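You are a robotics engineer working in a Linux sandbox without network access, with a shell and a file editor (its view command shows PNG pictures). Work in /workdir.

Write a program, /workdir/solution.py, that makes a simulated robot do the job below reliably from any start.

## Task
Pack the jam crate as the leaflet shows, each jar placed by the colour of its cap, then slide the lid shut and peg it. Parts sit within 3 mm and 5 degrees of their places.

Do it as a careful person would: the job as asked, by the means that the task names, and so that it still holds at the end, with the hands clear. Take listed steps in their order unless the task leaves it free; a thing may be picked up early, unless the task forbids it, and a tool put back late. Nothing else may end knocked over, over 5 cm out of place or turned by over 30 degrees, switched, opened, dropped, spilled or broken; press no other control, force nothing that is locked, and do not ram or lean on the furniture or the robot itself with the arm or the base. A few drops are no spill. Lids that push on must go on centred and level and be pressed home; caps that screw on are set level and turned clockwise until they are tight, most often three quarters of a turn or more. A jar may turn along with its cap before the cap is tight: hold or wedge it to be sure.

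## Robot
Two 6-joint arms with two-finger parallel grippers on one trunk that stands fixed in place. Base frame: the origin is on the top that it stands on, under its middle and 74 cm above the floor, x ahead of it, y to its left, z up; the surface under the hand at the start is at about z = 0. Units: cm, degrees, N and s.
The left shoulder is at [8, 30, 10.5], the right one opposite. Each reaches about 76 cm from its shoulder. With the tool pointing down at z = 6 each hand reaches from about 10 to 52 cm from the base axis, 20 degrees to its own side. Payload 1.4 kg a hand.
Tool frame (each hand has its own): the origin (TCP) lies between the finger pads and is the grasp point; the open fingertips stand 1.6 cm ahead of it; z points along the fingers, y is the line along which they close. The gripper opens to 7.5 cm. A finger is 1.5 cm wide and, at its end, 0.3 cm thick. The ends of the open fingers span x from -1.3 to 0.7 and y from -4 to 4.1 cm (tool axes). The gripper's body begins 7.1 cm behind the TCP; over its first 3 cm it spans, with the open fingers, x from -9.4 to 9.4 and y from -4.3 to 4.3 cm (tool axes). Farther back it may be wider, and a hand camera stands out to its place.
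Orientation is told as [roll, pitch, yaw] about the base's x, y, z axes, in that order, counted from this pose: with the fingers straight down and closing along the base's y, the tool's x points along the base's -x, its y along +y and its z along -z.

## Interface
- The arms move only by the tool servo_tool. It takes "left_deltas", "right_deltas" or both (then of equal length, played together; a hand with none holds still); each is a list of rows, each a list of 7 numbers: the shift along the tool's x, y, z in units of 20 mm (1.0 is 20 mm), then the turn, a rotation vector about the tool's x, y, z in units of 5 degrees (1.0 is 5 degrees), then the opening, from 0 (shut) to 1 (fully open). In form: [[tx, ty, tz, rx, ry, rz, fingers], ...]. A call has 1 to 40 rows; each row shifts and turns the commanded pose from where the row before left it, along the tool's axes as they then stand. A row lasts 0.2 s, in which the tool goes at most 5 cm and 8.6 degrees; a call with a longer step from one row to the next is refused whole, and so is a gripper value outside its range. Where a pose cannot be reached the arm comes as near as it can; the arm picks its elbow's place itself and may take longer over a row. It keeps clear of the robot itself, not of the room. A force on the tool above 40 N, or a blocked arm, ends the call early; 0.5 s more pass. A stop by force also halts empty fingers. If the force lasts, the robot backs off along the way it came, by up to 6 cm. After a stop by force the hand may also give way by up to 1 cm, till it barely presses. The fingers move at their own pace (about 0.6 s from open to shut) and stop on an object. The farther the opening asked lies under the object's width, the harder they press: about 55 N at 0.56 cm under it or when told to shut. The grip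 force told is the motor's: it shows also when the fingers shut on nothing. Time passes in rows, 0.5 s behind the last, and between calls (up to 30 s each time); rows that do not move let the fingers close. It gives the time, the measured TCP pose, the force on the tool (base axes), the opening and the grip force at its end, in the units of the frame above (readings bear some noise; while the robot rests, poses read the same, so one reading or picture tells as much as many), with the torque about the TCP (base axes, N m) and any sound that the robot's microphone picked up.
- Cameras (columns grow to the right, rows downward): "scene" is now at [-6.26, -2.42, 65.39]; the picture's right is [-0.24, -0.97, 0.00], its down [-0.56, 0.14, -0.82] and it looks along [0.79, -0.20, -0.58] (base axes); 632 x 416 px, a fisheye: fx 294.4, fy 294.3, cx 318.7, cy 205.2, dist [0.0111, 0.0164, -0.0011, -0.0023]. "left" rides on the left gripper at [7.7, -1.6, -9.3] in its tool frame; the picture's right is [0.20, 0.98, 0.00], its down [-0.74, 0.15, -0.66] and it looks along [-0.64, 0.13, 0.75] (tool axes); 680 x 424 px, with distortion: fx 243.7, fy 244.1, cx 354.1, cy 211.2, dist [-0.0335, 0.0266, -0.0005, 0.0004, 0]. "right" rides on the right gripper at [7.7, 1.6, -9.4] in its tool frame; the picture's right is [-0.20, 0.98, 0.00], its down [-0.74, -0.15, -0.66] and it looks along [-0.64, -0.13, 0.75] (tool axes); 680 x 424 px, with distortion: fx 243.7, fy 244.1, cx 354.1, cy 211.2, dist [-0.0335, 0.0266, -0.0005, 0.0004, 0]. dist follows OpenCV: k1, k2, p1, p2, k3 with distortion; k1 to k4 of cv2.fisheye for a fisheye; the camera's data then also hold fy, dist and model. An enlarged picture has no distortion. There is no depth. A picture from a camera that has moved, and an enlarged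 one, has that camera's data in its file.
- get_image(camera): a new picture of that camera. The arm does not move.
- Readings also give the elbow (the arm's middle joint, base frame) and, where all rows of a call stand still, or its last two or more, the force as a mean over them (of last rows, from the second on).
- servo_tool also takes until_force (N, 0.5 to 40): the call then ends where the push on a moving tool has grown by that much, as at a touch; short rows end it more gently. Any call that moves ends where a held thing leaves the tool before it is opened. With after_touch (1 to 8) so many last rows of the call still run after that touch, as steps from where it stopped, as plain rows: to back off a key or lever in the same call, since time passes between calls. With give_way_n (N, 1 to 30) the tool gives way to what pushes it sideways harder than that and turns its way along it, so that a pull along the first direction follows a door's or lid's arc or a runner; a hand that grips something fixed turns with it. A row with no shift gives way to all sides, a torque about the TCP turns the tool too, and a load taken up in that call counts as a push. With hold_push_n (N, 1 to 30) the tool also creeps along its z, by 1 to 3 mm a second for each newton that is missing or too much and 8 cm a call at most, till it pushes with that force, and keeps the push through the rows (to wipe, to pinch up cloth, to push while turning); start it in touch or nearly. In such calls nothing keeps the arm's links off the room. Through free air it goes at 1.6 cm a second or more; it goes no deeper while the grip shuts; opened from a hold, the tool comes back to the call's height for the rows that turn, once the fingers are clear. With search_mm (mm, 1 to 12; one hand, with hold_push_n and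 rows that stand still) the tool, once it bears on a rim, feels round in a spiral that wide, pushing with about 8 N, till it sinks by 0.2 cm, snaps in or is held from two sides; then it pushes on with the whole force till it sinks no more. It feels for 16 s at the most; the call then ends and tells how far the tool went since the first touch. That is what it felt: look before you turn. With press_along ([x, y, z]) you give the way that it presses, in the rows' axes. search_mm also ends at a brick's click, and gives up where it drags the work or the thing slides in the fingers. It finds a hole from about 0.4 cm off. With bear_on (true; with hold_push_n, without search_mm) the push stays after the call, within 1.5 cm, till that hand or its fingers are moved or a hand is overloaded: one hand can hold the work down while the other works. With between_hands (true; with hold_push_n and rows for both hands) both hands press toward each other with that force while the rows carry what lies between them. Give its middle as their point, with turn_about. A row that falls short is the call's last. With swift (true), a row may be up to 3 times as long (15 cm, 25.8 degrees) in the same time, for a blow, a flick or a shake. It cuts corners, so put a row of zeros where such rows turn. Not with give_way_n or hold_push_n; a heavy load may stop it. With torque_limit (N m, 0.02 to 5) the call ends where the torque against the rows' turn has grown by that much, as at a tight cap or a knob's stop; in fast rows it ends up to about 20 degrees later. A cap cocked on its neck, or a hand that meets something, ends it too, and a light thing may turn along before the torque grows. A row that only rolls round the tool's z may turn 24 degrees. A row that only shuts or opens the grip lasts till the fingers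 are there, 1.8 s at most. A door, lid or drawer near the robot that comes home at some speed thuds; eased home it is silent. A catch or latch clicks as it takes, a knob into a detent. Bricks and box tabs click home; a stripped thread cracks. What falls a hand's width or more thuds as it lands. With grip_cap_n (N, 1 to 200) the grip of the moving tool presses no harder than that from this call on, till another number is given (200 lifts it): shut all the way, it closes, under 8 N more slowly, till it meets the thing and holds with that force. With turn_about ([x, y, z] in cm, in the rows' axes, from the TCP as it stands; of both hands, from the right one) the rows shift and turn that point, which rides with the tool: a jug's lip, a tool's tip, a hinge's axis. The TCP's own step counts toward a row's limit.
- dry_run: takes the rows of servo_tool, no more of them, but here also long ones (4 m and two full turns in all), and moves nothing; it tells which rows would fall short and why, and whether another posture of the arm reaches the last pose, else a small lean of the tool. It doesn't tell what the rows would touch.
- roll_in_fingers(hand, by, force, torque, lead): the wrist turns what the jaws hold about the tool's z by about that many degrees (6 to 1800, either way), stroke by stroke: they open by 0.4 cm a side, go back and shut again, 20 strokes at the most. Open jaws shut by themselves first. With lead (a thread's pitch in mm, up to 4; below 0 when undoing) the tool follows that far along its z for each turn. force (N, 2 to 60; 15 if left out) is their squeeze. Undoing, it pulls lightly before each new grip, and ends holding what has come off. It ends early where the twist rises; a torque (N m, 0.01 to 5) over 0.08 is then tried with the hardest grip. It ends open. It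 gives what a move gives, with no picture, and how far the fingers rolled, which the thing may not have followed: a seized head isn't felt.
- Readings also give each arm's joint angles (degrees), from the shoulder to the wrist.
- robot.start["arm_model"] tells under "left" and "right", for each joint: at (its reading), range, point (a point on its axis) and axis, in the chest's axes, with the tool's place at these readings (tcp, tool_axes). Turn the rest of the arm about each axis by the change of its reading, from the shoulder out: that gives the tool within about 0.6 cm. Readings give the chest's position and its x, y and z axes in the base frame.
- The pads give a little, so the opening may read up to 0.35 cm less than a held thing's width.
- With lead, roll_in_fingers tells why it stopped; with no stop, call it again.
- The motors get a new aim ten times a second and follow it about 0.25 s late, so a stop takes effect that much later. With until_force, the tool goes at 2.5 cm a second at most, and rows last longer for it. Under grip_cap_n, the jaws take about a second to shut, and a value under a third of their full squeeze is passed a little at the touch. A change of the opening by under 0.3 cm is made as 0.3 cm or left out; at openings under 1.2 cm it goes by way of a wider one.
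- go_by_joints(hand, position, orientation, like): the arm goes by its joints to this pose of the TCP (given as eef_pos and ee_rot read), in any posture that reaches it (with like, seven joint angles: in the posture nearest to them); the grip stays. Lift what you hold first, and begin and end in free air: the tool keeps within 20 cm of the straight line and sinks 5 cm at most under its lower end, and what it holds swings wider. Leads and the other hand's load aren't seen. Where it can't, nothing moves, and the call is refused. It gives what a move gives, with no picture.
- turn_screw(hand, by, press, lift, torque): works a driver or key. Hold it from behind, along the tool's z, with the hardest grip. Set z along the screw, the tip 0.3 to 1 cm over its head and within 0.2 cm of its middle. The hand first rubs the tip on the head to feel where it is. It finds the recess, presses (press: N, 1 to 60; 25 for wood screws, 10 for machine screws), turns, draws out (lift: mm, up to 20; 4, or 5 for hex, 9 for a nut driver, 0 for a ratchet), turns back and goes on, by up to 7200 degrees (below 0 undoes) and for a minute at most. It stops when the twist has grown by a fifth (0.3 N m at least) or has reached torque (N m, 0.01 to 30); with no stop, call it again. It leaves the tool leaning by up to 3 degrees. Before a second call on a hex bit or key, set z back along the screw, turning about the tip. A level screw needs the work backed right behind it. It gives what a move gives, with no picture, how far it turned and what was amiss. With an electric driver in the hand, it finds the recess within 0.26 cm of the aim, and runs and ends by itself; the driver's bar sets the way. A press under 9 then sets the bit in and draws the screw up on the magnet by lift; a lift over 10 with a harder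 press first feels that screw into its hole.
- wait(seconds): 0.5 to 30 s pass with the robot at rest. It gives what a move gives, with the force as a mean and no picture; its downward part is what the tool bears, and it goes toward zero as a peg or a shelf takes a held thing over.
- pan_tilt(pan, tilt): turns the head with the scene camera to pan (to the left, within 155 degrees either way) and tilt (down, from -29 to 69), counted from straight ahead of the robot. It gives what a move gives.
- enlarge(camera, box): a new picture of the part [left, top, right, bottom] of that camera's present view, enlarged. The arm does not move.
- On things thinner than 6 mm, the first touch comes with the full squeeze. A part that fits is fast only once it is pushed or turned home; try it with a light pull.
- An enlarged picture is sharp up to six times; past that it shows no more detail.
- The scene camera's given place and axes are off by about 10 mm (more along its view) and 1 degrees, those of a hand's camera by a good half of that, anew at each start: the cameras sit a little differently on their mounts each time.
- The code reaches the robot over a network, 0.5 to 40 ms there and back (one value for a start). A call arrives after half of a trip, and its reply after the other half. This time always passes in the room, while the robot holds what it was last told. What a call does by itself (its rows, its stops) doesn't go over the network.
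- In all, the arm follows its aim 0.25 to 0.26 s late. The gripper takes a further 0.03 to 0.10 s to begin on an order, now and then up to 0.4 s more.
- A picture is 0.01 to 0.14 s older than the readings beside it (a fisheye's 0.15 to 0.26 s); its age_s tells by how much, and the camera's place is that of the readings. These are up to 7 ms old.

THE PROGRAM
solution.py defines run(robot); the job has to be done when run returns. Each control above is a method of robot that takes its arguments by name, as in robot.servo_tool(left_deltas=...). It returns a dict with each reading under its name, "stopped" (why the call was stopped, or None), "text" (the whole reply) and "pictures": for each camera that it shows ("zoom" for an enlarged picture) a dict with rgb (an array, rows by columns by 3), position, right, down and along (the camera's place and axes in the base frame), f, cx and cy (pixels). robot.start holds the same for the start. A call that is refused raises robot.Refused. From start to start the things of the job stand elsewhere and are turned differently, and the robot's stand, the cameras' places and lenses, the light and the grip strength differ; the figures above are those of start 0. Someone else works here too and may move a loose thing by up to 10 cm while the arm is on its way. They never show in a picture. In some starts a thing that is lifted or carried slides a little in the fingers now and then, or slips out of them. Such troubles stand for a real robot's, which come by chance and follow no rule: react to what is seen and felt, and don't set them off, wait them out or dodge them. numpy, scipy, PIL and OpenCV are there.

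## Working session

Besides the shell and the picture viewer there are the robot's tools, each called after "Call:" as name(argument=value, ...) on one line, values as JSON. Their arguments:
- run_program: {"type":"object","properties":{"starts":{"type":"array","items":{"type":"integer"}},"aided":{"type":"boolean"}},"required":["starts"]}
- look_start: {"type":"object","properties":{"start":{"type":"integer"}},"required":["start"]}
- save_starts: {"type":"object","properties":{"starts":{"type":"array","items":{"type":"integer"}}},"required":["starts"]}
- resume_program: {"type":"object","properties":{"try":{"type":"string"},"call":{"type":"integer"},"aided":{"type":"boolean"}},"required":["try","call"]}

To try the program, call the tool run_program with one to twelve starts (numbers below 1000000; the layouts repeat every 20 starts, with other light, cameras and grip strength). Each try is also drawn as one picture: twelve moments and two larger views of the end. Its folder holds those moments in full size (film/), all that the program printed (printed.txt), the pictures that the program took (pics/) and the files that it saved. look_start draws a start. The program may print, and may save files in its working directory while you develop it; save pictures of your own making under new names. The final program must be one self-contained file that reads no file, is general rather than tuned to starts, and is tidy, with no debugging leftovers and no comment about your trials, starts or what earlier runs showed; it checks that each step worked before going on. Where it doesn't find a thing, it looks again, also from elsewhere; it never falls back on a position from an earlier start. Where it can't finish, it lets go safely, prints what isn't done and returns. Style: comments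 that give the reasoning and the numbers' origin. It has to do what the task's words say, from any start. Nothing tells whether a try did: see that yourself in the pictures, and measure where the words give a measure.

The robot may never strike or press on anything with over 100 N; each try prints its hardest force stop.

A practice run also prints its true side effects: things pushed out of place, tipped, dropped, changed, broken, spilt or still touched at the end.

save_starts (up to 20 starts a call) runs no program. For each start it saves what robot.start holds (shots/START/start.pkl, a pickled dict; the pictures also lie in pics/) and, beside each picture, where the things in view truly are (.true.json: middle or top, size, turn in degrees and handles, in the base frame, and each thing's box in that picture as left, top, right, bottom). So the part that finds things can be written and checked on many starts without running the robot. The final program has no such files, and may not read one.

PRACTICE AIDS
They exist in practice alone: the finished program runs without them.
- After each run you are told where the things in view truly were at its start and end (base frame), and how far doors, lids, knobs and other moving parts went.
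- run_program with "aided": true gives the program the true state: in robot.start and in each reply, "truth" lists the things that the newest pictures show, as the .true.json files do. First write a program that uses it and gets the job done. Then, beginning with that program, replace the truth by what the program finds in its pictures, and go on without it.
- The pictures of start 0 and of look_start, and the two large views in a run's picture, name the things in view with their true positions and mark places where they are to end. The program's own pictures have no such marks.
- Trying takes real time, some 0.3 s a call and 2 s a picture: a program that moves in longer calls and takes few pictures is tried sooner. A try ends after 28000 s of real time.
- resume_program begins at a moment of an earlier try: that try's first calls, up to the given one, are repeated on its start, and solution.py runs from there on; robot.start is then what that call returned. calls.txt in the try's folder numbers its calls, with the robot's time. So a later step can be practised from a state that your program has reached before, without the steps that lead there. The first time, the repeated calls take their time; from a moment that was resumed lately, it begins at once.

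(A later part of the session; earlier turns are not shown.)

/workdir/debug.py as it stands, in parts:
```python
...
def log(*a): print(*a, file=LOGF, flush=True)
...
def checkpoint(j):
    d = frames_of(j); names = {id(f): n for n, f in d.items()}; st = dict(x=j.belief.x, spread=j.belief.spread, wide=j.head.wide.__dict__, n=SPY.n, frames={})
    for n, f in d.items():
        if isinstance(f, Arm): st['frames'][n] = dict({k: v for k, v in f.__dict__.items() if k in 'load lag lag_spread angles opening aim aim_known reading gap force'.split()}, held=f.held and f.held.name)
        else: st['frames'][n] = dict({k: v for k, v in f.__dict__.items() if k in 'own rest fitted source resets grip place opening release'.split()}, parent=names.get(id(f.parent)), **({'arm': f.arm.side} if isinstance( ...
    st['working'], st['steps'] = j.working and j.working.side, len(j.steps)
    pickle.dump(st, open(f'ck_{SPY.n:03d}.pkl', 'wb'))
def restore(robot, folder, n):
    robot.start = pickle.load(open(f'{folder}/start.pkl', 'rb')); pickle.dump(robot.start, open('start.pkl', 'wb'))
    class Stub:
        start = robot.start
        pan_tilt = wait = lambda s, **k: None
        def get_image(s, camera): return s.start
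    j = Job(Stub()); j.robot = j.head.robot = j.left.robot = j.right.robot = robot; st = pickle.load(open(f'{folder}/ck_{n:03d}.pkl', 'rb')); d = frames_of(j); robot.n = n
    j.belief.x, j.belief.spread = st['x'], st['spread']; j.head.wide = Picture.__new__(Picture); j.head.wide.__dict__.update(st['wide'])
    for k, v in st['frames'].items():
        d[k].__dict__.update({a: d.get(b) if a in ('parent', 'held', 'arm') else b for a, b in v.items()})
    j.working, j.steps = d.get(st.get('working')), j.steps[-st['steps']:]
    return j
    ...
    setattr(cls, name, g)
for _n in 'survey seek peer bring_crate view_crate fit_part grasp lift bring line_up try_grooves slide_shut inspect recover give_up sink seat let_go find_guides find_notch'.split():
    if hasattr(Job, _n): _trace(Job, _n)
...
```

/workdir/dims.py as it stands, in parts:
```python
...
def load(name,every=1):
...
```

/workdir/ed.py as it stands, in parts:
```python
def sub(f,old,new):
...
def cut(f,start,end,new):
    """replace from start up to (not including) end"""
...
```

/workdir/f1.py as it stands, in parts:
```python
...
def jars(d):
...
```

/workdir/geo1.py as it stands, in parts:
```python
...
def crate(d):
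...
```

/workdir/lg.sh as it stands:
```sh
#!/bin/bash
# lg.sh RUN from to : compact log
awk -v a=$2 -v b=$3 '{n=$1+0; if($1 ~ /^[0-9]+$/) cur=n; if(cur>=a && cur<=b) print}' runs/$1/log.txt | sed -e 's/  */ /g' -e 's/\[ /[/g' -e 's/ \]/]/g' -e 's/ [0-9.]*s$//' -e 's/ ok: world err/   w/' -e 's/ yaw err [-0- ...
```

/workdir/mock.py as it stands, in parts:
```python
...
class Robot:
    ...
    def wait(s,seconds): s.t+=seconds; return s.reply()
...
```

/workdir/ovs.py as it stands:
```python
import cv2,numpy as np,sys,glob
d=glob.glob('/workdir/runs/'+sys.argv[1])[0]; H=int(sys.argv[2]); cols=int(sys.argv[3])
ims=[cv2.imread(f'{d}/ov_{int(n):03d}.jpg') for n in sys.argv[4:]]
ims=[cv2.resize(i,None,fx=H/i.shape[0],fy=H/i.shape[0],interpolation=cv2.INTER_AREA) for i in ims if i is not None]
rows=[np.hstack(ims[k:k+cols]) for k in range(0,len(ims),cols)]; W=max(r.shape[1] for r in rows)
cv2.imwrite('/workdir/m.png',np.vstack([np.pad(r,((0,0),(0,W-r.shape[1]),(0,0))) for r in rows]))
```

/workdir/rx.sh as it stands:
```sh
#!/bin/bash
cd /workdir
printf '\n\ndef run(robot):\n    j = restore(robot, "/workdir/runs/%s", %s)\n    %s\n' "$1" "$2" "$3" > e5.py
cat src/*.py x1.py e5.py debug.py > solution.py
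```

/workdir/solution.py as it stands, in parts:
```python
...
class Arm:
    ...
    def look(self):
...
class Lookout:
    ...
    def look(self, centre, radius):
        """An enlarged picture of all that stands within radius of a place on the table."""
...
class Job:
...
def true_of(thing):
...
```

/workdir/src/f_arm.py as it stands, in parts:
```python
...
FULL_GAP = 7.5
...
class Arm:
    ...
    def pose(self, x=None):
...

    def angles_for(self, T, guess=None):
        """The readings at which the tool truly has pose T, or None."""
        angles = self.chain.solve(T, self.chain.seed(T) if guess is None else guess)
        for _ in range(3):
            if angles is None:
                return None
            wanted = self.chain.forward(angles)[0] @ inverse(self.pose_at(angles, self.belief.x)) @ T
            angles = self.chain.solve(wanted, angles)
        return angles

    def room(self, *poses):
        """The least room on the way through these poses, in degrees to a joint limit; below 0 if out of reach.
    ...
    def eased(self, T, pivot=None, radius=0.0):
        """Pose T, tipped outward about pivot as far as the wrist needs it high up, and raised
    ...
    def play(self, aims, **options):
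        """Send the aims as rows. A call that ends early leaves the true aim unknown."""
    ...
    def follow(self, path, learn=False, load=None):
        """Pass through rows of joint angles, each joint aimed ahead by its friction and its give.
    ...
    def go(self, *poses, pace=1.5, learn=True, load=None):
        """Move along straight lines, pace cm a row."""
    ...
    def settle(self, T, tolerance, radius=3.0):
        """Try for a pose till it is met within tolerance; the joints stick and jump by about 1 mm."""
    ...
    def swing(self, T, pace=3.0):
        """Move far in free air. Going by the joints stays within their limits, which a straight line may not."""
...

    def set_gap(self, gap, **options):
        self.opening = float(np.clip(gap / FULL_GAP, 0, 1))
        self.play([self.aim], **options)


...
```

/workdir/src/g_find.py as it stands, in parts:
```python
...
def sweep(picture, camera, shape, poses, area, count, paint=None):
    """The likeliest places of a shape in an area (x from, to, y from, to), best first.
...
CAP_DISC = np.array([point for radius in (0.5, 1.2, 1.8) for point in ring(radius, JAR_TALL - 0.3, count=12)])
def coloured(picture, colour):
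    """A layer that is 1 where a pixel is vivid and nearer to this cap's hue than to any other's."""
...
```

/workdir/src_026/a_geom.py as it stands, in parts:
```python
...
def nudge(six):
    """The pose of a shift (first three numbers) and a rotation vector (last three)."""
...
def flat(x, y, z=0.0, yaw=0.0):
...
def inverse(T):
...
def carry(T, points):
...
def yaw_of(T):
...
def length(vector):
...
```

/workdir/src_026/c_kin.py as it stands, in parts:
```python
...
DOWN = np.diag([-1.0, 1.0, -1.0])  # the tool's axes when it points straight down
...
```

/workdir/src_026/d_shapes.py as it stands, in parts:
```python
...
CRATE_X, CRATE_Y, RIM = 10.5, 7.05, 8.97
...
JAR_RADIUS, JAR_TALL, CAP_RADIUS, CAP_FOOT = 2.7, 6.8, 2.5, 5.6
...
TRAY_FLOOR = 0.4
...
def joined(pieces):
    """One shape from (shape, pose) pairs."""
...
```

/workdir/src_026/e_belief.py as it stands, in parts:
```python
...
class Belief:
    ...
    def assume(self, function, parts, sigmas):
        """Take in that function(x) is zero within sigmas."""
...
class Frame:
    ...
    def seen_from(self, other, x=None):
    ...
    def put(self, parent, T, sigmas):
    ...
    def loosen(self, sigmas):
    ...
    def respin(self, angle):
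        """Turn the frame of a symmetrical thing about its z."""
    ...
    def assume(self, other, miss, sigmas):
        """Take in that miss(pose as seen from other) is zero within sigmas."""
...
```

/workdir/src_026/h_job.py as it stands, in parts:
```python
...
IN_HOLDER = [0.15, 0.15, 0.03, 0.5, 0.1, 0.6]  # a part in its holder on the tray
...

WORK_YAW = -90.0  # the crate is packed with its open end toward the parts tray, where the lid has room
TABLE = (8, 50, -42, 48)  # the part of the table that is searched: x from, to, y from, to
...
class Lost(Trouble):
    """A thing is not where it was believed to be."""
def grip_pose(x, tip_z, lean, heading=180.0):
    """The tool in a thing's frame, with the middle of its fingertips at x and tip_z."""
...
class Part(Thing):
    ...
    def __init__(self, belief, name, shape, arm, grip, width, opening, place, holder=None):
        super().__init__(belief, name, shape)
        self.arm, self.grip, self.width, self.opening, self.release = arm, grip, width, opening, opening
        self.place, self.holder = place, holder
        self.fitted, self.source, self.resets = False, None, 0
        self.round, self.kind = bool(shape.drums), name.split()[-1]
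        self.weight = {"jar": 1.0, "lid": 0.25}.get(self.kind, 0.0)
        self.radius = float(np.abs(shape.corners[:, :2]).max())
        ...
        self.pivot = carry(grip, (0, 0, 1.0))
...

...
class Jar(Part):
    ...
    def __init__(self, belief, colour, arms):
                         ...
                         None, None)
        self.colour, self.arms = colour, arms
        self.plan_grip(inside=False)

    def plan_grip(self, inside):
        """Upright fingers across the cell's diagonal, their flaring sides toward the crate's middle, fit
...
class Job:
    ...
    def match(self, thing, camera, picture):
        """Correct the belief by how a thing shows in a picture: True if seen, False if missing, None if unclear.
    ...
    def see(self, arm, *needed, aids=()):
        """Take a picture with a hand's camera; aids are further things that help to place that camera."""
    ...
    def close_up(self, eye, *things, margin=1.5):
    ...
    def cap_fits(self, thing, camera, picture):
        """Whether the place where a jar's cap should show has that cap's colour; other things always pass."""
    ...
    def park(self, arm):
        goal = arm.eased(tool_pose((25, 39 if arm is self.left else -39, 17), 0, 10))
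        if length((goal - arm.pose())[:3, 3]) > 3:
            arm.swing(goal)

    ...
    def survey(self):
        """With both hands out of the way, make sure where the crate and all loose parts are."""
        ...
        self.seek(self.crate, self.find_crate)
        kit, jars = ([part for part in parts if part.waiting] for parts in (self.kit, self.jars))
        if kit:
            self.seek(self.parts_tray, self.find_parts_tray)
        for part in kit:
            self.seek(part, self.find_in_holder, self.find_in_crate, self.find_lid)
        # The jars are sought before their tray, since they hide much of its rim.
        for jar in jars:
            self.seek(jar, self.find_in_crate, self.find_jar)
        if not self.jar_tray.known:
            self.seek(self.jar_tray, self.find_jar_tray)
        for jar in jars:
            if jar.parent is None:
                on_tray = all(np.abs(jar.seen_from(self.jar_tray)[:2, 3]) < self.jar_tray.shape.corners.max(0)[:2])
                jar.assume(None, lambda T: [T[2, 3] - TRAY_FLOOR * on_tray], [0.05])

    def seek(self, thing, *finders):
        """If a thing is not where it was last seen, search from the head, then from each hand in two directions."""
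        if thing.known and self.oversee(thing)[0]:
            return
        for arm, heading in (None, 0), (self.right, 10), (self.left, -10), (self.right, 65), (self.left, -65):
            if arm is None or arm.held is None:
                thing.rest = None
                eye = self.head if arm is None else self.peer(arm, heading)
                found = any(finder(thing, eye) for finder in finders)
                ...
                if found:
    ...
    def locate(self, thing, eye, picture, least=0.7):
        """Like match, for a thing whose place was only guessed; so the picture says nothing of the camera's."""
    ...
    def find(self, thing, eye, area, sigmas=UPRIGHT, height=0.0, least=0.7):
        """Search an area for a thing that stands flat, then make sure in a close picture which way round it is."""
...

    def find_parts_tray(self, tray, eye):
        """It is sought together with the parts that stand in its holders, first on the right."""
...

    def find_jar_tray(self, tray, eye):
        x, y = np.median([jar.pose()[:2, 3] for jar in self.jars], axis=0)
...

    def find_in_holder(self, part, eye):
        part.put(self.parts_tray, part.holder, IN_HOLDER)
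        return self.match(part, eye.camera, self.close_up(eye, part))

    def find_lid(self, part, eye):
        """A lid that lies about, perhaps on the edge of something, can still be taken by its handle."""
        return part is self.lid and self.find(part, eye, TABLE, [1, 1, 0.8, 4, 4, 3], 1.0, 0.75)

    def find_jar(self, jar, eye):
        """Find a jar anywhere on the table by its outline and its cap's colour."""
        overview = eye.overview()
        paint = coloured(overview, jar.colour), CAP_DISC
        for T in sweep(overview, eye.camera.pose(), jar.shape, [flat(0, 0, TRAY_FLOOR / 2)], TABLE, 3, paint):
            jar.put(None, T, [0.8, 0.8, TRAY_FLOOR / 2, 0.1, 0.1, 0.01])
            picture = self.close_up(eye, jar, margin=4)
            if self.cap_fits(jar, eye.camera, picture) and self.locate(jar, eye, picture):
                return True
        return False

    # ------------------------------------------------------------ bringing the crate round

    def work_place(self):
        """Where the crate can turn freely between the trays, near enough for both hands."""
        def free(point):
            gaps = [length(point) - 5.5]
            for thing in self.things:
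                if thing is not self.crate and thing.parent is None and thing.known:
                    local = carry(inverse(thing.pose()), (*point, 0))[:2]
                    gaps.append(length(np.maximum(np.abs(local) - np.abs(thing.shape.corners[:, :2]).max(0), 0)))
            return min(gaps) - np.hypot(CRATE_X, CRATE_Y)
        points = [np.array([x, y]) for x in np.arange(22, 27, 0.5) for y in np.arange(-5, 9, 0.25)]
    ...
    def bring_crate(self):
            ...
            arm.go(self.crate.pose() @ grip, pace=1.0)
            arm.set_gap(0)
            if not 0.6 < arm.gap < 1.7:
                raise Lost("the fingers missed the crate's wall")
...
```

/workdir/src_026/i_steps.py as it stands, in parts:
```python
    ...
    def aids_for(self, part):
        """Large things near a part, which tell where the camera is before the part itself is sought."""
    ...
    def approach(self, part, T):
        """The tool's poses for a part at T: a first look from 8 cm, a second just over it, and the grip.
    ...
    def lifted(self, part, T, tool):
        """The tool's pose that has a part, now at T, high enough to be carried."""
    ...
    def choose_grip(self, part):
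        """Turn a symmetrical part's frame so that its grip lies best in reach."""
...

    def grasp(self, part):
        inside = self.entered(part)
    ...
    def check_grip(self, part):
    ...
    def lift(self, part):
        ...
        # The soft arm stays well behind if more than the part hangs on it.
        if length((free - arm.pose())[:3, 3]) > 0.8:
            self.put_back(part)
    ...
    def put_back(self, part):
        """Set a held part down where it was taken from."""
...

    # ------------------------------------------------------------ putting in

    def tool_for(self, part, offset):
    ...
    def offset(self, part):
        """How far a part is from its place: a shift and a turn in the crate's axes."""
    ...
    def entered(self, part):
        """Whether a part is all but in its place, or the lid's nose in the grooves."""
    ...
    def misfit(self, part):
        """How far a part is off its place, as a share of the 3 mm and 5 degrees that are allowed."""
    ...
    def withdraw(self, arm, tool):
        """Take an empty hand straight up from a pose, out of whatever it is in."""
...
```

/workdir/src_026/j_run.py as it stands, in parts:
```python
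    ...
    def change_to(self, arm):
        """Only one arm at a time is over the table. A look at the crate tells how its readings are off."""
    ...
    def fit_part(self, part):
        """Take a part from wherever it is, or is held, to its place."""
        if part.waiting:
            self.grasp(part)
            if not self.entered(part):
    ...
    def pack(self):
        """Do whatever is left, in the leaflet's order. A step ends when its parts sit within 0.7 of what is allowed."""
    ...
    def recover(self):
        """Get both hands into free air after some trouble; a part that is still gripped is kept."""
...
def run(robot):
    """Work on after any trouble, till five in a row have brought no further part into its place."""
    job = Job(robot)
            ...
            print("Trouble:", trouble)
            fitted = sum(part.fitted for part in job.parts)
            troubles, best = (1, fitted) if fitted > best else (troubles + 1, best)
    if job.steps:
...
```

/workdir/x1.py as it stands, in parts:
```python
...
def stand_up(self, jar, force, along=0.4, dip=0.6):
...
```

```bash
cd /workdir && ./lg.sh 026_start9 378 402 | grep -v 'seek' | tail -42; python3 ovs.py 026_start9 400 3 $(ls runs/026_start9/ov_* | sed 's/.*ov_//;s/.jpg//' | awk '$1>=388 && $1<=402')
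```

```text
   w [-0.62 0.12 -0.09] in crate [25.87 4.87 2.86] true [25.92 4.75 3.] tilt 0
 385 fit peg share 0.83 n 89 odd 5.1 shift [0.14 0.19 -0.18 0.06 -0.15 -0.01]
   w [-0.67 0.02 -0.] in crate [38.98 4.79 2.25] true [38.92 4.68 2.3] tilt 0
 386 fit green jar share 0.90 n 153 odd 5.0 shift [-0.05 0.45 -0.14 -0. 0.11 0.]
386 cap green jar 0.99
 386 fit green jar share 0.90 n 153 odd 5.0 shift [-0.05 0.45 -0.14 -0. 0.11 0.]
 386 fit green jar share 0.90 n 153 odd 5.0 shift [-0.05 0.45 -0.14 -0. 0.11 0.]
   w [-0.54 0.03 -0.05] in crate [-6.37 -2.87 3.95] true [-6.45 -2.91 4.] tilt 0
387 cap blue jar 1.0
 387 fit blue jar share 0.87 n 331 odd 0.1 shift [0.03 0.01 -0.04 -0.01 0.01 -0.01]
   w [-0.43 0.09 -0.06] in crate [-27.57 8.59 3.71] true [-27.55 8.52 3.8] tilt 0
388 cap orange jar 0.96
 388 fit orange jar share 0.86 n 364 odd 1.5 shift [0.06 0.07 -0.1 0.05 0.05 0.03]
   w [-0.44 0.14 -0.06] in crate [-27.34 -0.23 3.74] true [-27.3 -0.28 3.8] tilt 0
 388 t=576 > bring_crate
 388 t=576 > fit_part green jar
 388 t=576 > grasp green jar
 388 t=576 > view_crate left
 390 fit crate share 0.96 n 715 odd 2.0 shift [0.01 0.07 -0. 0.01 -0.08 -0.17]
   w [-0.6 0.11 0.] 
 391 fit crate share 0.90 n 381 odd 2.5 shift [1.04 0.29 0.41 -0.99 -2.25 4.]
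   w [-0.62 0.09 0.] 
 393 fit crate share 0.90 n 428 odd 1.3 shift [-0.15 -0.19 -0. -0.11 0.12 -0.12]
   w [-0.63 0.1 0.] 
 393 fit green jar share 0.89 n 107 odd 0.6 shift [-0.05 0.02 0.01 0.04 -0.12 -0.]
   w [-0.58 0.05 -0.05] in crate [-6.39 -2.9 3.95] true [-6.45 -2.91 4.] tilt 0
393 cap green jar 1.0
 394 go left [20.51 9.64 10.91] miss [-0.09 0.23 -0.] [-0.03 0.02 0.16] F [2.8 -6. 3.2] gap 5.6
 395 fit crate share 0.98 n 422 odd 4.4 shift [-0.06 0.12 0.03 0.2 -0.32 0.11]
   w [-0.62 0.11 0.] 
 395 fit green jar share 0.83 n 98 odd 0.3 shift [0.02 -0.01 0.01 0.07 0.03 0.]
   w [-0.57 0.06 -0.05] in crate [-6.38 -2.9 3.95] true [-6.45 -2.91 4.] tilt 0
 396 go left [20.52 9.65 7.91] miss [-0.32 0.25 2.61] [-0.95 -0.84 -0.04] F [1.5 -3.5 23.5] gap 5.58
 397 go left [20.52 9.65 7.91] miss [-0.28 0.3 2.6] [-1.15 -1.06 0.06] F [-2.9 -2.2 24.1] gap 5.57
 398 go left [20.52 9.65 7.91] miss [-0.29 0.28 2.6] [-1.15 -1.06 0.06] F [0.5 -2.6 24.4] gap 5.58
 399 go left [20.52 9.65 7.91] miss [-0.29 0.28 2.6] [-1.15 -1.06 0.06] F [-1.5 -1.3 23.7] gap 5.58
 400 go left [20.52 9.65 7.91] miss [-0.29 0.28 2.6] [-1.15 -1.05 -0.04] F [-1.7 -1.3 20.2] gap 5.58
 401 fit green jar share 0.76 n 88 odd 5.5 shift [-0.01 -0.05 -0.14 0.06 0. 0.]
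   w [-0.58 0.05 -0.05] in crate [-6.38 -2.91 3.94] true [-6.45 -2.91 4.] tilt 0
402 STOPPED stopped in row 1 (left hand): the force on the tool passed its limit at 51 N (the readings are from after the stop); the commanded pose is now the measured on
402 PRINT Trouble: the left arm stopped: stopped in row 1 (left hand): the force on the tool passed its limit at 51 N (the readings are from after the stop); the commande
 402 t=597 > recover
```

View /workdir/m.png

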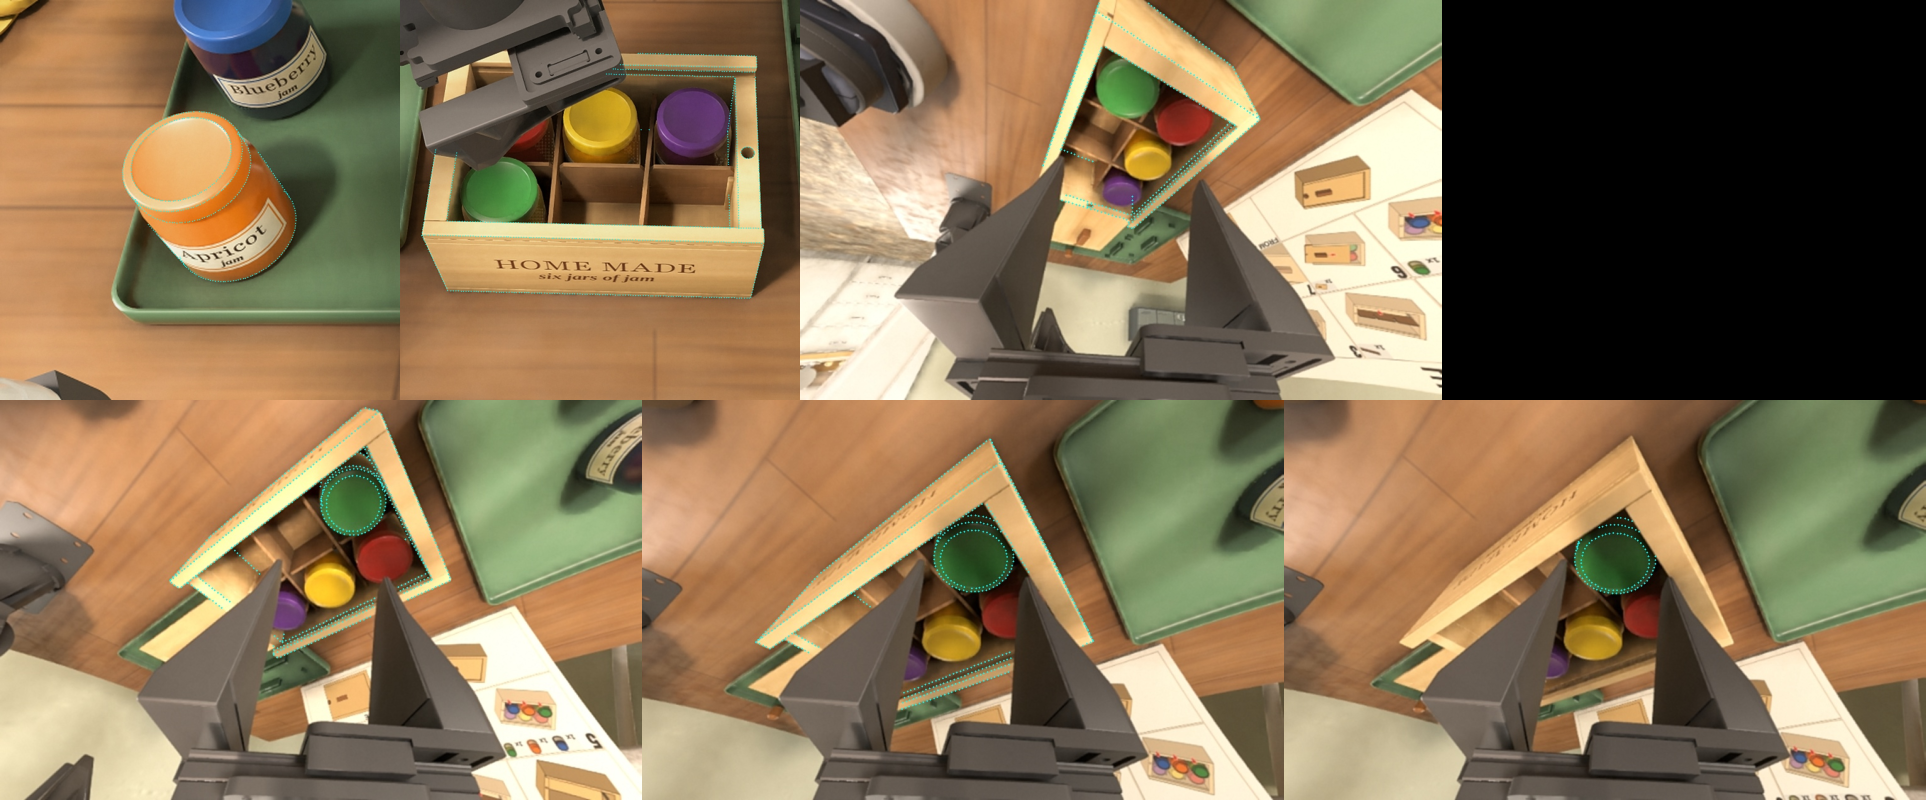

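```bash
cd /workdir && python3 - <<'E'
from ed import *
# ---- arm
sub('src/f_arm.py','''    def set_gap(self, gap, **options):
        self.opening = float(np.clip(gap / FULL_GAP, 0, 1))
        self.play([self.aim], **options)''','''    def set_gap(self, gap, squeeze=200):
        """squeeze caps the grip's force in N; 200 is no cap."""
        self.opening = float(np.clip(gap / FULL_GAP, 0, 1))
        self.play([self.aim], grip_cap_n=squeeze)''')
sub('src/f_arm.py','''    def angles_for(self, T, guess=None):''','''    def distance_to(self, T):
        return length((T - self.pose())[:3, 3])

    def angles_for(self, T, guess=None):''')
# ---- job
sub('src/h_job.py','''WORK_YAW = -90.0''','''# How a loose jar may be met, as poses and their sigmas: standing, or fallen onto the table or onto the crate.
STANDING = [flat(0, 0, TRAY_FLOOR / 2)], [0.8, 0.8, TRAY_FLOOR / 2, 0.1, 0.1, 0.01]
FALLEN = ([flat(0, 0, z, yaw) @ nudge((0, 0, 0, 0, tilt, 0)) @ pose((0, 0, -JAR_TALL / 2))
           for z in (3.5, 9.5) for tilt in (30, 60, 90) for yaw in range(0, 360, 15)], [0.8, 0.8, 0.8, 9, 9, 0.01])

WORK_YAW = -90.0''')
sub('src/h_job.py','''        self.colour, self.arms = colour, arms
''','''        self.colour, self.arms, self.home, self.fallen = colour, arms, None, False
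''')
sub('src/h_job.py','''        self.fitted, self.source, self.resets = False, None, 0
''','''        self.fitted, self.source, self.resets, self.fallen = False, None, 0, False
''')
sub('src/h_job.py','''self.colour, self.arms, self.home, self.fallen = colour, arms, None, False''','''self.colour, self.arms, self.home = colour, arms, None''')
sub('src/h_job.py','''        if length((goal - arm.pose())[:3, 3]) > 3:''','''        if arm.distance_to(goal) > 3:''')
cut('src/h_job.py','''        kit, jars = ([part''','''    def seek(self''','''        kit, jars = ([part for part in parts if part.waiting] for parts in (self.kit, self.jars))
        for part in kit:
            self.seek(part, self.find_in_holder, self.find_in_crate, self.find_lid, self.find_with_tray)
        # The jars are sought before their tray, since they hide much of its rim.
        for jar in jars:
            self.seek(jar, self.find_in_crate, self.find_jar)
        if not self.jar_tray.known:
            self.seek(self.jar_tray, self.find_jar_tray)
        for jar in jars:
            if jar.parent is None and not jar.fallen:
                on_tray = all(np.abs(jar.seen_from(self.jar_tray)[:2, 3]) < self.jar_tray.shape.corners.max(0)[:2])
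                jar.assume(None, lambda T: [T[2, 3] - TRAY_FLOOR * on_tray], [0.05])
                if jar.home is None:
                    jar.home = jar.seen_from(self.jar_tray)
        # What has come to rest about in its place is left to the inspection at the end of its step.
        for part in kit + jars:
            part.fitted = part.parent is self.crate and self.misfit(part) < 2

''')
sub('src/h_job.py','''                thing.rest = None
                eye = self.head''','''                thing.rest, thing.fallen = None, False
                eye = self.head''')
cut('src/h_job.py','''    def find_parts_tray(self''','''    def find_jar_tray(self''','''    def find_with_tray(self, part, eye):
        """The parts tray is sought together with all that stands in its holders, first on the right."""
        tray = self.parts_tray
        rim, untouched = tray.shape, [other for other in self.kit if other.source is None]
        for other in untouched:
            other.rest = None
        tray.shape = joined([(rim, np.eye(4))] + [(other.shape, other.holder) for other in untouched])
        try:
            found = any(self.find(tray, eye, area, least=0.6) for area in ((20, 44, -40, -10), TABLE))
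        finally:
            tray.shape = rim
        for other in untouched:
            other.put(tray, other.holder, IN_HOLDER)
        return found and self.find_in_holder(part, eye)

''')
cut('src/h_job.py','''    def find_in_holder(self''','''    # ------------------------------------------------------------ bringing''','''    def find_in_holder(self, part, eye):
        part.put(self.parts_tray, part.holder, IN_HOLDER)
        return part.known and self.match(part, eye.camera, self.close_up(eye, part))

    def find_lid(self, part, eye):
        """A dropped lid lies before the crate, perhaps on the edge of something, and is still taken by its handle."""
        area = (*TABLE[:3], self.crate.pose()[1, 3] - CRATE_X)
        return part is self.lid and part.source is not None and self.find(part, eye, area, [1, 1, 0.8, 4, 4, 3], 1.0, 0.75)

    def find_jar(self, jar, eye):
        """Find a jar anywhere on the table by its outline and its cap's colour; it may have fallen since the start."""
        overview, finds = eye.overview(), []
        paint = coloured(overview, jar.colour), CAP_DISC
        for stance in [STANDING] if jar.home is None else [STANDING, FALLEN]:
            for T in sweep(overview, eye.camera.pose(), jar.shape, stance[0], TABLE, 3 if stance is STANDING else 8, paint):
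                jar.put(None, T, stance[1])
                picture = self.close_up(eye, jar, margin=4)
                fit = self.fit(jar, eye.camera, picture)
                if fit.count > 30 and self.cap_fits(jar, eye.camera, picture):
                    finds.append((fit.merit, T, stance))
                    if stance is STANDING and fit.share > 0.85:
                        return self.locate(jar, eye, picture)
        if not finds:
            return False
        _, T, stance = max(finds, key=lambda find: find[0])
        jar.put(None, T, stance[1])
        jar.fallen = stance is FALLEN
        return self.locate(jar, eye, self.close_up(eye, jar, margin=4))

''')
# ---- steps
cut('src/i_steps.py','''    def grasp(self, part):''','''        arm.set_gap(0)
        if not part.gripped:''','''    def reach_for(self, part, inside=False):
        """Bring the open fingers round a part, with a look at it after each move."""
        arm = part.arm
        arm.opening = part.opening / FULL_GAP
        arm.swing(self.approach(part, part.pose())[0])
        picture = self.see(arm, part, aids=[self.crate] if inside else self.aids_for(part))
        if not self.cap_fits(part, arm.camera, picture):
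            part.rest = None
            raise Lost(f"the jar under the hand is not the {part.name}")
        arm.go(self.approach(part, part.pose())[1])
        self.see(arm, part, aids=[self.crate] * inside)
        if inside and part in self.jars:
            # The fingers pass the rim over the cell's middle, even if the jar stands against a wall.
            arm.go(*[pose((0, 0, rise)) @ self.crate.pose() @ part.place @ part.grip for rise in (3.0, 1.5)], pace=0.5)
        arm.go(part.pose() @ part.grip, pace=0.8)
        # In free air the arm lands within 5 mm.
        if arm.distance_to(part.pose() @ part.grip) > 0.8:
            raise Lost(f"something keeps the fingers from the {part.name}")
        arm.settle(part.pose() @ part.grip, 0.15)
        self.see(arm, part)

    def grasp(self, part):
        inside = self.entered(part)
        if part in self.jars:
            part.plan_grip(inside)
        arm = part.arm
        self.change_to(arm)
        if inside:
            part.respin(-self.offset(part)[5] * part.round)
        else:
            self.choose_grip(part)
        self.reach_for(part, inside)
''')
sub('src/i_steps.py','''        if length((free - arm.pose())[:3, 3]) > 0.8:''','''        if arm.distance_to(free) > 0.8:''')
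sub('src/i_steps.py','''    # ------------------------------------------------------------ putting in
''','''    def stand_up(self, jar):
        """Pinch a fallen jar by its cap alone and raise it: it swings down between the pads and is put back.

        Leaning by 15 degrees the pointed fingers stay off the glass. 10 N bear the jar but do not keep it from turning.
        """
        arm, T = self.left, jar.pose()
        self.change_to(arm)
        cap = carry(T, (0, 0, JAR_TALL - 0.5))
        heading = np.degrees(np.arctan2(T[1, 2], T[0, 2]))
        pinch = max([pose(cap) @ grip_pose(0, -0.8, 15, heading + spin) for spin in (180, 0)],
                    key=lambda tool: min(arm.room(tool, pose((0, 0, 6)) @ tool), 5))
        jar.arm, jar.grip, jar.opening = arm, inverse(T) @ pinch, jar.width + 1.6
        self.reach_for(jar)
        arm.set_gap(0, squeeze=10)
        arm.follow([arm.angles] * 4)
        jar.rest = None
        arm.go(arm.eased(pose((0, 0, 6)) @ arm.pose()), pace=0.4, learn=False, load=jar.weight)
        arm.set_gap(0)
        self.check_grip(jar)
        # It hangs about upright from the same point of the pads.
        hanging = flat(*carry(arm.pose() @ inverse(pinch), cap) - (0, 0, JAR_TALL - 0.5), yaw_of(arm.pose() @ DOWN))
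        jar.put(arm, inverse(arm.pose()) @ hanging, (0,) * 6)
        jar.loosen([0.3, 0.05, 0.3, 2, 15, 0.01])
        home = (self.jar_tray.pose() @ jar.home)[:3, 3]
        arm.held, jar.fallen, jar.source = jar, False, flat(*home, yaw_of(hanging))
        self.see(arm, jar)
        arm.go(self.lifted(jar, jar.pose(), arm.pose()))
        self.put_back(jar)
        self.survey()

    # ------------------------------------------------------------ putting in
''')
sub('src/j_run.py','''        if part.waiting:
            self.grasp(part)''','''        while part.fallen:
            self.stand_up(part)
        if part.waiting:
            self.grasp(part)''')
sub('src/j_run.py','''till five in a row have brought no further part into its place."""''','''till five in a row have brought no progress."""''')
sub('src/j_run.py','''            fitted = sum(part.fitted for part in job.parts)
            troubles, best = (1, fitted) if fitted > best else (troubles + 1, best)''','''            progress = sum(part.fitted + part.resets for part in job.parts)
            troubles, best = (1, progress) if progress > best else (troubles + 1, best)''')
sub('debug.py',"'own rest fitted source resets grip place opening release'","'own rest fitted source resets grip place opening release home fallen'")
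sub('debug.py',"let_go find_guides find_notch'","let_go find_guides find_notch stand_up put_back'")
sub('debug.py','''    j.working, j.steps = d.get''','''    if j.jars[0].home is None and j.jar_tray.known:
        s0 = pickle.load(open(sorted(__import__('glob').glob(folder + '/ck_*.pkl'))[0], 'rb'))
        P = lambda k: s0['frames'][k]['rest'] @ nudge(s0['x'][s0['frames'][k]['own']])
        for jar in j.jars: jar.home = inverse(P('jar tray')) @ P(jar.name)
    j.working, j.steps = d.get''')
E
cat > e6.py <<'E'


def go_on(j, until=None, tries=3):
    for k in range(tries):
        try:
            j.recover(); j.survey()
            for p in j.parts:
                if p.name == until:
                    log(SPY.n, 'PRINT state', p.fallen, p.fitted, p.pose()[:3, 2:].T)
                    if not p.fitted: j.fit_part(p)
            if until is None: j.pack()
            log(SPY.n, 'PRINT done'); return
        except Trouble as e: log(SPY.n, 'PRINT Trouble', e)
E
cp e6.py x1.py; ./rx.sh 026_start5 181 'go_on(j, "red jar", 2)'
```

```text
(no output)
```

Call:
resume_program(try="026_start5", call=181, aided=true)

```text
start 5: the program crashed; ended at 425 s after 69 calls; force stops 0; side effects: strawberry jam jar is still touched; picture: runs/030_start5/film.png
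truly, at the start (base frame, cm): jam crate middle [34.7, 3.5, 4.5], turned -95.0 degrees; long divider middle [44.0, -25.0, 3.0], turned -90.0 degrees; short divider middle [38.5, -18.2, 3.0], turned -90.0 degrees; short divider middle [38.5, -31.8, 3.0], turned -90.0 degrees; strawberry jam jar middle [34.7, 22.4, 3.8], turned -120.0 degrees; quince jam jar middle [42.8, 31.9, 3.8], turned -106.0 degrees; plum jam jar middle [25.9, 21.7, 3.8], turned -92.0 degrees; gooseberry jam jar middle [43.5, 23.1, 3.8], turned -78.0 degrees; apricot jam jar middle [25.2, 30.5, 3.8], turned -64.0 degrees; blueberry jam jar middle [34.0, 31.2, 3.8], turned -50.0 degrees; sliding lid middle [28.0, -22.8, 3.0], turned -90.0 degrees; lid peg middle [27.5, -35.8, 2.3], turned -90.0 degrees; green tray middle [34.4, 26.8, 0.8], turned -85.0 degrees; green tray middle [33.5, -25.0, 1.1], turned -90.0 degrees; yellow t-shirt middle [43.7, 53.6, 3.4], its own corners (two of the hem, then the upper outer ends) [[43.7, 46.7, 0.2], [43.7, 52.4, 0.1], [53.0, 56.5, 0.1], [35.5, 47.7, 0.5]], the middle of its top edge [44.2, 62.7, 0.2], 21% lying open; jam crate leaflet middle [60.0, 6.0, 13.3], turned -90.0 degrees
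truly, at the end (base frame, cm): jam crate middle [24.1, 2.7, 4.5], turned -89.0 degrees; long divider middle [24.1, 2.8, 3.2], turned -89.0 degrees; short divider middle [24.0, 5.9, 3.2], turned -179.0 degrees; short divider middle [24.1, -0.3, 3.2], turned -179.0 degrees; strawberry jam jar middle [34.4, 23.7, 8.7], turned 167.0 degrees; quince jam jar middle [42.8, 31.9, 3.8], turned -106.0 degrees; plum jam jar middle [25.7, 21.9, 3.8], turned -91.0 degrees; gooseberry jam jar middle [43.5, 23.1, 3.8], turned -78.0 degrees; apricot jam jar middle [25.2, 30.5, 3.8], turned -64.0 degrees; blueberry jam jar middle [34.4, 31.5, 3.8], turned -47.0 degrees; sliding lid middle [28.0, -22.7, 3.0], turned -90.0 degrees; lid peg middle [27.5, -35.8, 2.3], turned -90.0 degrees; green tray middle [34.4, 26.8, 0.8], turned -85.0 degrees; green tray middle [33.5, -25.0, 1.1], turned -90.0 degrees; yellow t-shirt middle [43.7, 53.6, 3.4], its own corners (two of the hem, then the upper outer ends) [[43.7, 46.7, 0.2], [43.7, 52.4, 0.1], [53.0, 56.5, 0.1], [35.5, 47.7, 0.5]], the middle of its top edge [44.2, 62.7, 0.2], 21% lying open; jam crate leaflet middle [60.0, 6.0, 13.3], turned -90.0 degrees
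Traceback (most recent call last):
  File "solution.py", line 2027, in run
    try: _run(SPY)
         ~~~~^^^^^
  File "solution.py", line 1903, in run
    go_on(j, "red jar", 2)
    ~~~~~^^^^^^^^^^^^^^^^^
  File "solution.py", line 1895, in go_on
    if not p.fitted: j.fit_part(p)
                     ~~~~~~~~~~^^^
  File "solution.py", line 1991, in g
    r = f(self, *a, **k)
  File "solution.py", line 1779, in fit_part
    self.stand_up(part)
    ~~~~~~~~~~~~~^^^^^^
  File "solution.py", line 1991, in g
    r = f(self, *a, **k)
  File "solution.py", line 1541, in stand_up
    hanging = flat(*carry(arm.pose() @ inverse(pinch), cap) - (0, 0, JAR_TALL - 0.5), yaw_of(arm.pose() @ DOWN))
                                                                                             ~~~~~~~~~~~^~~~~~
ValueError: matmul: Input operand 1 has a mismatch in its core dimension 0, with gufunc signature (n?,k),(k,m?)->(n?,m?) (size 3 is different from 4)
```

```bash
cd /workdir && ./lg.sh 030_start5 0 999 | grep 'red jar\|PRINT\|STOP\|go \|tilt [1-9]\| > ' | grep -v '> seek' | head -90
```

```text
 181 t=0 > recover
 182 t=298 > survey
 188 fit red jar share 0.27 n 150 odd 26.2 shift [-0.69 0.86 0.1 -0.01 0.05 -0.03]
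188 cap red jar 0.0
 190 fit red jar share 0.39 n 283 odd 2.5 shift [-0.2 -0.2 0.35 -0.03 -0.11 0.]
190 cap red jar 0.9
 191 fit red jar share 0.96 n 63 odd 1.8 shift [-0.05 -0.28 -0.32 0.01 -0. -0.01]
191 cap red jar 0.0
 192 fit red jar share 0.91 n 218 odd 1.9 shift [-0.6 -0.46 0.21 -0.07 0.07 -0.01]
192 cap red jar 0.0
 193 fit red jar share 0.92 n 171 odd 2.7 shift [1.06 -0.67 0.52 2.76 -1.5 0.]
193 cap red jar 0.97
 194 fit red jar share 0.91 n 169 odd 11.5 shift [-0.94 -0.22 -0.29 2.75 28.42 -0.02]
194 cap red jar 0.87
 195 fit red jar share 0.93 n 167 odd 113.1 shift [6.79 -4.32 3.84 2.93 -1.2 0.]
195 cap red jar 0.92
 196 fit red jar share 0.46 n 264 odd 0.8 shift [0.46 -0.21 0.15 0.07 5.62 0.]
196 cap red jar 1.0
 197 fit red jar share 0.71 n 169 odd 15.1 shift [1.17 -1.54 0.21 3.11 28.27 -0.03]
197 cap red jar 0.97
 198 fit red jar share 0.46 n 199 odd 0.7 shift [0.2 -0.44 0.34 -3.84 -0.54 0.01]
198 cap red jar 0.81
 199 fit red jar share 0.48 n 203 odd 7.1 shift [-0.88 -1.51 0.09 -4.95 14.43 -0.01]
199 cap red jar 0.97
 200 fit red jar share 0.93 n 169 odd 14.4 shift [-0.81 0.06 -0.23 18.35 27.36 -0.04]
200 cap red jar 0.91
 201 fit red jar share 0.92 n 172 odd 2.6 shift [1.04 -0.66 0.5 2.79 -1.43 0.]
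   w [-0.16 -0.27 -0.48] in crate [-21.01 10.86 2.59] true [-20.82 10.66 3.1] tilt 90
206 PRINT state True False [[0.31 0.95 0.03]
 206 t=302 > fit_part red jar
 206 t=302 > stand_up red jar
 206 t=302 > view_crate left
 211 fit red jar share 0.94 n 85 odd 3.1 shift [-0.51 0.27 -0.17 0.18 0.31 0.]
   w [-0.56 -0.39 -0.07] in crate [-20.85 10.56 3.] true [-20.82 10.66 3.1] tilt 90
211 cap red jar 0.36
211 PRINT Trouble the jar under the hand is not the red jar
 211 t=352 > recover
 212 go left [34.82 28.34 14.25] miss [0.15 -0.03 -0.24] [0.07 -0.12 0.] F [-7. 0.1 -4.4] gap 6.6
 213 go left [34.98 28.31 16.] miss [0.1 0. 0.02] [0.03 0. -0.08] F [3.6 -0.2 1.1] gap 6.6
 213 t=355 > survey
 218 fit red jar share 0.29 n 162 odd 24.8 shift [-0.79 0.56 0.24 0.01 0.05 -0.]
218 cap red jar 0.0
 220 fit red jar share 0.37 n 279 odd 1.2 shift [-0.92 -0.11 0.06 0. 0.02 0.]
220 cap red jar 0.81
 221 fit red jar share 0.39 n 282 odd 9.0 shift [0.59 2.31 -0.01 0.2 0.04 0.04]
221 cap red jar 0.8
 222 fit red jar share 0.92 n 266 odd 2.8 shift [0.04 -0.04 0.22 0.23 0.08 0.01]
222 cap red jar 0.0
 223 fit red jar share 0.91 n 181 odd 2.4 shift [1.03 -0.56 0.45 2.73 -1.41 0.]
223 cap red jar 0.97
 224 fit red jar share 0.70 n 172 odd 15.3 shift [2.63 -1.46 1.19 3.06 -1.7 -0.]
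224 cap red jar 0.92
 225 fit red jar share 0.66 n 172 odd 11.9 shift [1.8 -1.29 1.56 -11.26 -0.58 -0.]
225 cap red jar 0.83
 226 fit red jar share 0.94 n 177 odd 12.0 shift [-0.87 -0.72 -0.18 2.81 28.52 -0.02]
226 cap red jar 0.92
 227 fit red jar share 0.46 n 195 odd 3.5 shift [1.09 0.51 0.75 4.5 5.16 -0.01]
227 cap red jar 0.95
 228 fit red jar share 0.46 n 201 odd 3.7 shift [0.83 -0.29 0.65 -10.38 7.39 -0.01]
228 cap red jar 0.97
 229 fit red jar share 0.67 n 177 odd 16.6 shift [1.84 -1.3 0.05 2.66 27.45 -0.01]
229 cap red jar 0.92
 230 fit red jar share 0.49 n 159 odd 10.0 shift [-1.77 0.94 -1.4 9.61 5.62 0.01]
230 cap red jar 0.95
 231 fit red jar share 0.91 n 181 odd 2.4 shift [1.03 -0.56 0.45 2.78 -1.39 0.01]
   w [-0.27 -0.27 -0.47] in crate [-21.01 10.86 2.6] true [-20.82 10.66 3.1] tilt 90
236 PRINT state True False [[0.31 0.95 0.02]
 236 t=361 > fit_part red jar
 236 t=361 > stand_up red jar
 236 t=361 > view_crate left
 241 fit red jar share 0.89 n 118 odd 4.5 shift [-0.44 0.25 -0.27 0.25 0.5 -0.]
   w [-0.62 -0.45 -0.08] in crate [-20.82 10.55 2.99] true [-20.82 10.66 3.1] tilt 90
241 cap red jar 0.63
 242 go left [34.78 26.32 6.86] miss [0.18 -0.04 0.24] [0.18 -0.46 0.24] F [0.2 -0.6 1.5] gap 6.6
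 243 fit red jar share 0.91 n 103 odd 2.1 shift [-0.04 -0.04 0.06 0.16 0.26 -0.01]
   w [-0.61 -0.45 -0.08] in crate [-20.82 10.56 2.99] true [-20.82 10.66 3.1] tilt 90
 244 go left [34.78 26.33 3.85] miss [0.03 0.01 0.26] [-0.19 -0.17 -0.09] F [0.3 -1.9 2.2] gap 6.6
 245 go left [34.78 26.33 3.85] miss [-0.05 -0.05 0.11] [0. 0.08 -0.17] F [0.6 0. 1.8] gap 6.6
 246 fit red jar share 0.90 n 87 odd 2.4 shift [-0.09 0.07 -0.04 0.13 -0.11 -0.04]
   w [-0.6 -0.44 -0.06] in crate [-20.82 10.56 3.01] true [-20.82 10.66 3.1] tilt 90
 249 go left [34.76 26.29 9.7] miss [0.01 0. -0.04] [-0.06 -0.18 0.12] F [0.4 -0.3 -4.2] gap 4.9
```

```bash
cd /workdir && python3 - <<'E'
from ed import *
sub('src/i_steps.py','''        if not self.cap_fits(part, arm.camera, picture):
            part.rest = None''','''        if not (part.fallen or self.cap_fits(part, arm.camera, picture)):
            part.rest = None''')
E
cp e6.py x1.py; cat >> x1.py <<'E'
def exp_stand(self, jar):
    arm, T = self.left, jar.pose()
    self.change_to(arm)
    cap = carry(T, (0, 0, JAR_TALL - 0.5))
    heading = np.degrees(np.arctan2(T[1, 2], T[0, 2]))
    pinch = max([pose(cap) @ grip_pose(0, -0.8, 15, heading + spin) for spin in (180, 0)],
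                key=lambda tool: min(arm.room(tool, pose((0, 0, 6)) @ tool), 5))
    jar.arm, jar.grip, jar.opening = arm, inverse(T) @ pinch, jar.width + 1.6
    self.reach_for(jar)
    arm.set_gap(0, squeeze=10)
    arm.follow([arm.angles] * 4)
    def tr(tag):
        r = arm.robot.wait(seconds=0.5); arm.look(); t, _ = true_of(jar); log('TRUE', tag, t and (t['centre'], t.get('tilt')), r['left_finger_gap'], r['left_finger_force'], r['left_force'])
    tr('gripped')
    arm.go(pose((0, 0, 4.6) - 2.0 * T[:3, 2]) @ arm.pose(), pace=0.4, learn=False, load=jar.weight)
    tr('up')
    for f in (8, 7, 6, 5, 4, 3.3, 2.7, 2.2, 1.8, 1.4, 1):
        arm.set_gap(0, squeeze=f); tr(f)
    arm.set_gap(6.4); tr('open'); self.withdraw(arm, arm.pose())
    raise SystemError
Job.stand_up = exp_stand
E
./rx.sh 026_start5 181 'go_on(j, "red jar", 1)'; sed -i 's/raise SystemError/raise Trouble("end")/' solution.py
```

```text
(no output)
```

Call:
resume_program(try="026_start5", call=181, aided=true)

```text
start 5: the program ran to its end; ended at 390 s after 80 calls; force stops 0; side effects: none; picture: runs/031_start5/film.png
truly, at the start (base frame, cm): jam crate middle [34.7, 3.5, 4.5], turned -95.0 degrees; long divider middle [44.0, -25.0, 3.0], turned -90.0 degrees; short divider middle [38.5, -18.2, 3.0], turned -90.0 degrees; short divider middle [38.5, -31.8, 3.0], turned -90.0 degrees; strawberry jam jar middle [34.7, 22.4, 3.8], turned -120.0 degrees; quince jam jar middle [42.8, 31.9, 3.8], turned -106.0 degrees; plum jam jar middle [25.9, 21.7, 3.8], turned -92.0 degrees; gooseberry jam jar middle [43.5, 23.1, 3.8], turned -78.0 degrees; apricot jam jar middle [25.2, 30.5, 3.8], turned -64.0 degrees; blueberry jam jar middle [34.0, 31.2, 3.8], turned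 -50.0 degrees; sliding lid middle [28.0, -22.8, 3.0], turned -90.0 degrees; lid peg middle [27.5, -35.8, 2.3], turned -90.0 degrees; green tray middle [34.4, 26.8, 0.8], turned -85.0 degrees; green tray middle [33.5, -25.0, 1.1], turned -90.0 degrees; yellow t-shirt middle [43.7, 53.6, 3.4], its own corners (two of the hem, then the upper outer ends) [[43.7, 46.7, 0.2], [43.7, 52.4, 0.1], [53.0, 56.5, 0.1], [35.5, 47.7, 0.5]], the middle of its top edge [44.2, 62.7, 0.2], 21% lying open; jam crate leaflet middle [60.0, 6.0, 13.3], turned -90.0 degrees
truly, at the end (base frame, cm): jam crate middle [24.1, 2.7, 4.5], turned -89.0 degrees; long divider middle [24.1, 2.8, 3.2], turned -89.0 degrees; short divider middle [24.0, 5.9, 3.2], turned -179.0 degrees; short divider middle [24.1, -0.3, 3.2], turned -179.0 degrees; strawberry jam jar middle [34.0, 23.5, 3.1], turned 163.0 degrees; quince jam jar middle [42.8, 31.9, 3.8], turned -106.0 degrees; plum jam jar middle [25.7, 21.9, 3.8], turned -91.0 degrees; gooseberry jam jar middle [43.5, 23.1, 3.8], turned -78.0 degrees; apricot jam jar middle [25.2, 30.5, 3.8], turned -64.0 degrees; blueberry jam jar middle [34.3, 31.4, 3.8], turned -47.0 degrees; sliding lid middle [28.0, -22.7, 3.0], turned -90.0 degrees; lid peg middle [27.5, -35.8, 2.3], turned -90.0 degrees; green tray middle [34.4, 26.8, 0.8], turned -85.0 degrees; green tray middle [33.5, -25.0, 1.1], turned -90.0 degrees; jam crate leaflet middle [60.0, 6.0, 13.3], turned -90.0 degrees; yellow t-shirt middle [43.7, 53.6, 3.4], its own corners (two of the hem, then the upper outer ends) [[43.7, 46.7, 0.2], [43.7, 52.4, 0.1], [53.0, 56.5, 0.1], [35.5, 47.7, 0.5]], the middle of its top edge [44.2, 62.7, 0.2], 21% lying open
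```

```bash
cd /workdir && grep -h 'TRUE\|PRINT\|STOPPED' runs/031_start5/log.txt | cut -c1-200
```

```text
206 PRINT state True False [[ 0.3   0.95  0.03]
TRUE gripped ([34.3, 23.7, 3.0], 90) 4.96 13.0 [2.9, -1.2, 0.2]
TRUE up ([33.7, 22.2, 6.6], 68) 4.9 9.7 [-0.1, 1.3, -3.7]
TRUE 8 ([33.7, 22.2, 6.6], 68) 4.9 9.6 [0.1, -0.1, -5.0]
TRUE 7 ([33.7, 22.1, 6.6], 68) 4.9 9.3 [0.8, 1.1, -5.1]
TRUE 6 ([33.7, 22.1, 6.6], 68) 4.9 8.8 [0.3, 0.1, -5.2]
TRUE 5 ([33.7, 22.1, 6.6], 67) 4.9 5.5 [-0.7, 0.8, -3.9]
TRUE 4 ([33.7, 22.1, 6.6], 66) 4.9 5.9 [-0.6, 1.6, -5.4]
TRUE 3.3 ([33.7, 22.1, 6.6], 65) 4.9 5.6 [0.2, 0.8, -5.0]
TRUE 2.7 ([33.7, 22.1, 6.6], 64) 4.9 5.3 [-0.1, 0.9, -4.0]
TRUE 2.2 ([33.7, 22.1, 6.6], 64) 4.9 5.1 [0.1, 0.5, -4.0]
TRUE 1.8 ([33.7, 22.1, 6.6], 63) 4.9 5.3 [-0.2, 0.9, -3.4]
TRUE 1.4 ([33.8, 22.1, 6.6], 63) 4.9 5.6 [0.7, 0.9, -3.7]
TRUE 1 ([33.6, 22.1, 6.6], 62) 4.9 5.4 [4.2, -0.7, -3.1]
TRUE open ([34.0, 23.5, 3.1], 90) 6.39 0.0 [1.1, -0.5, -2.2]
261 PRINT Trouble end
```

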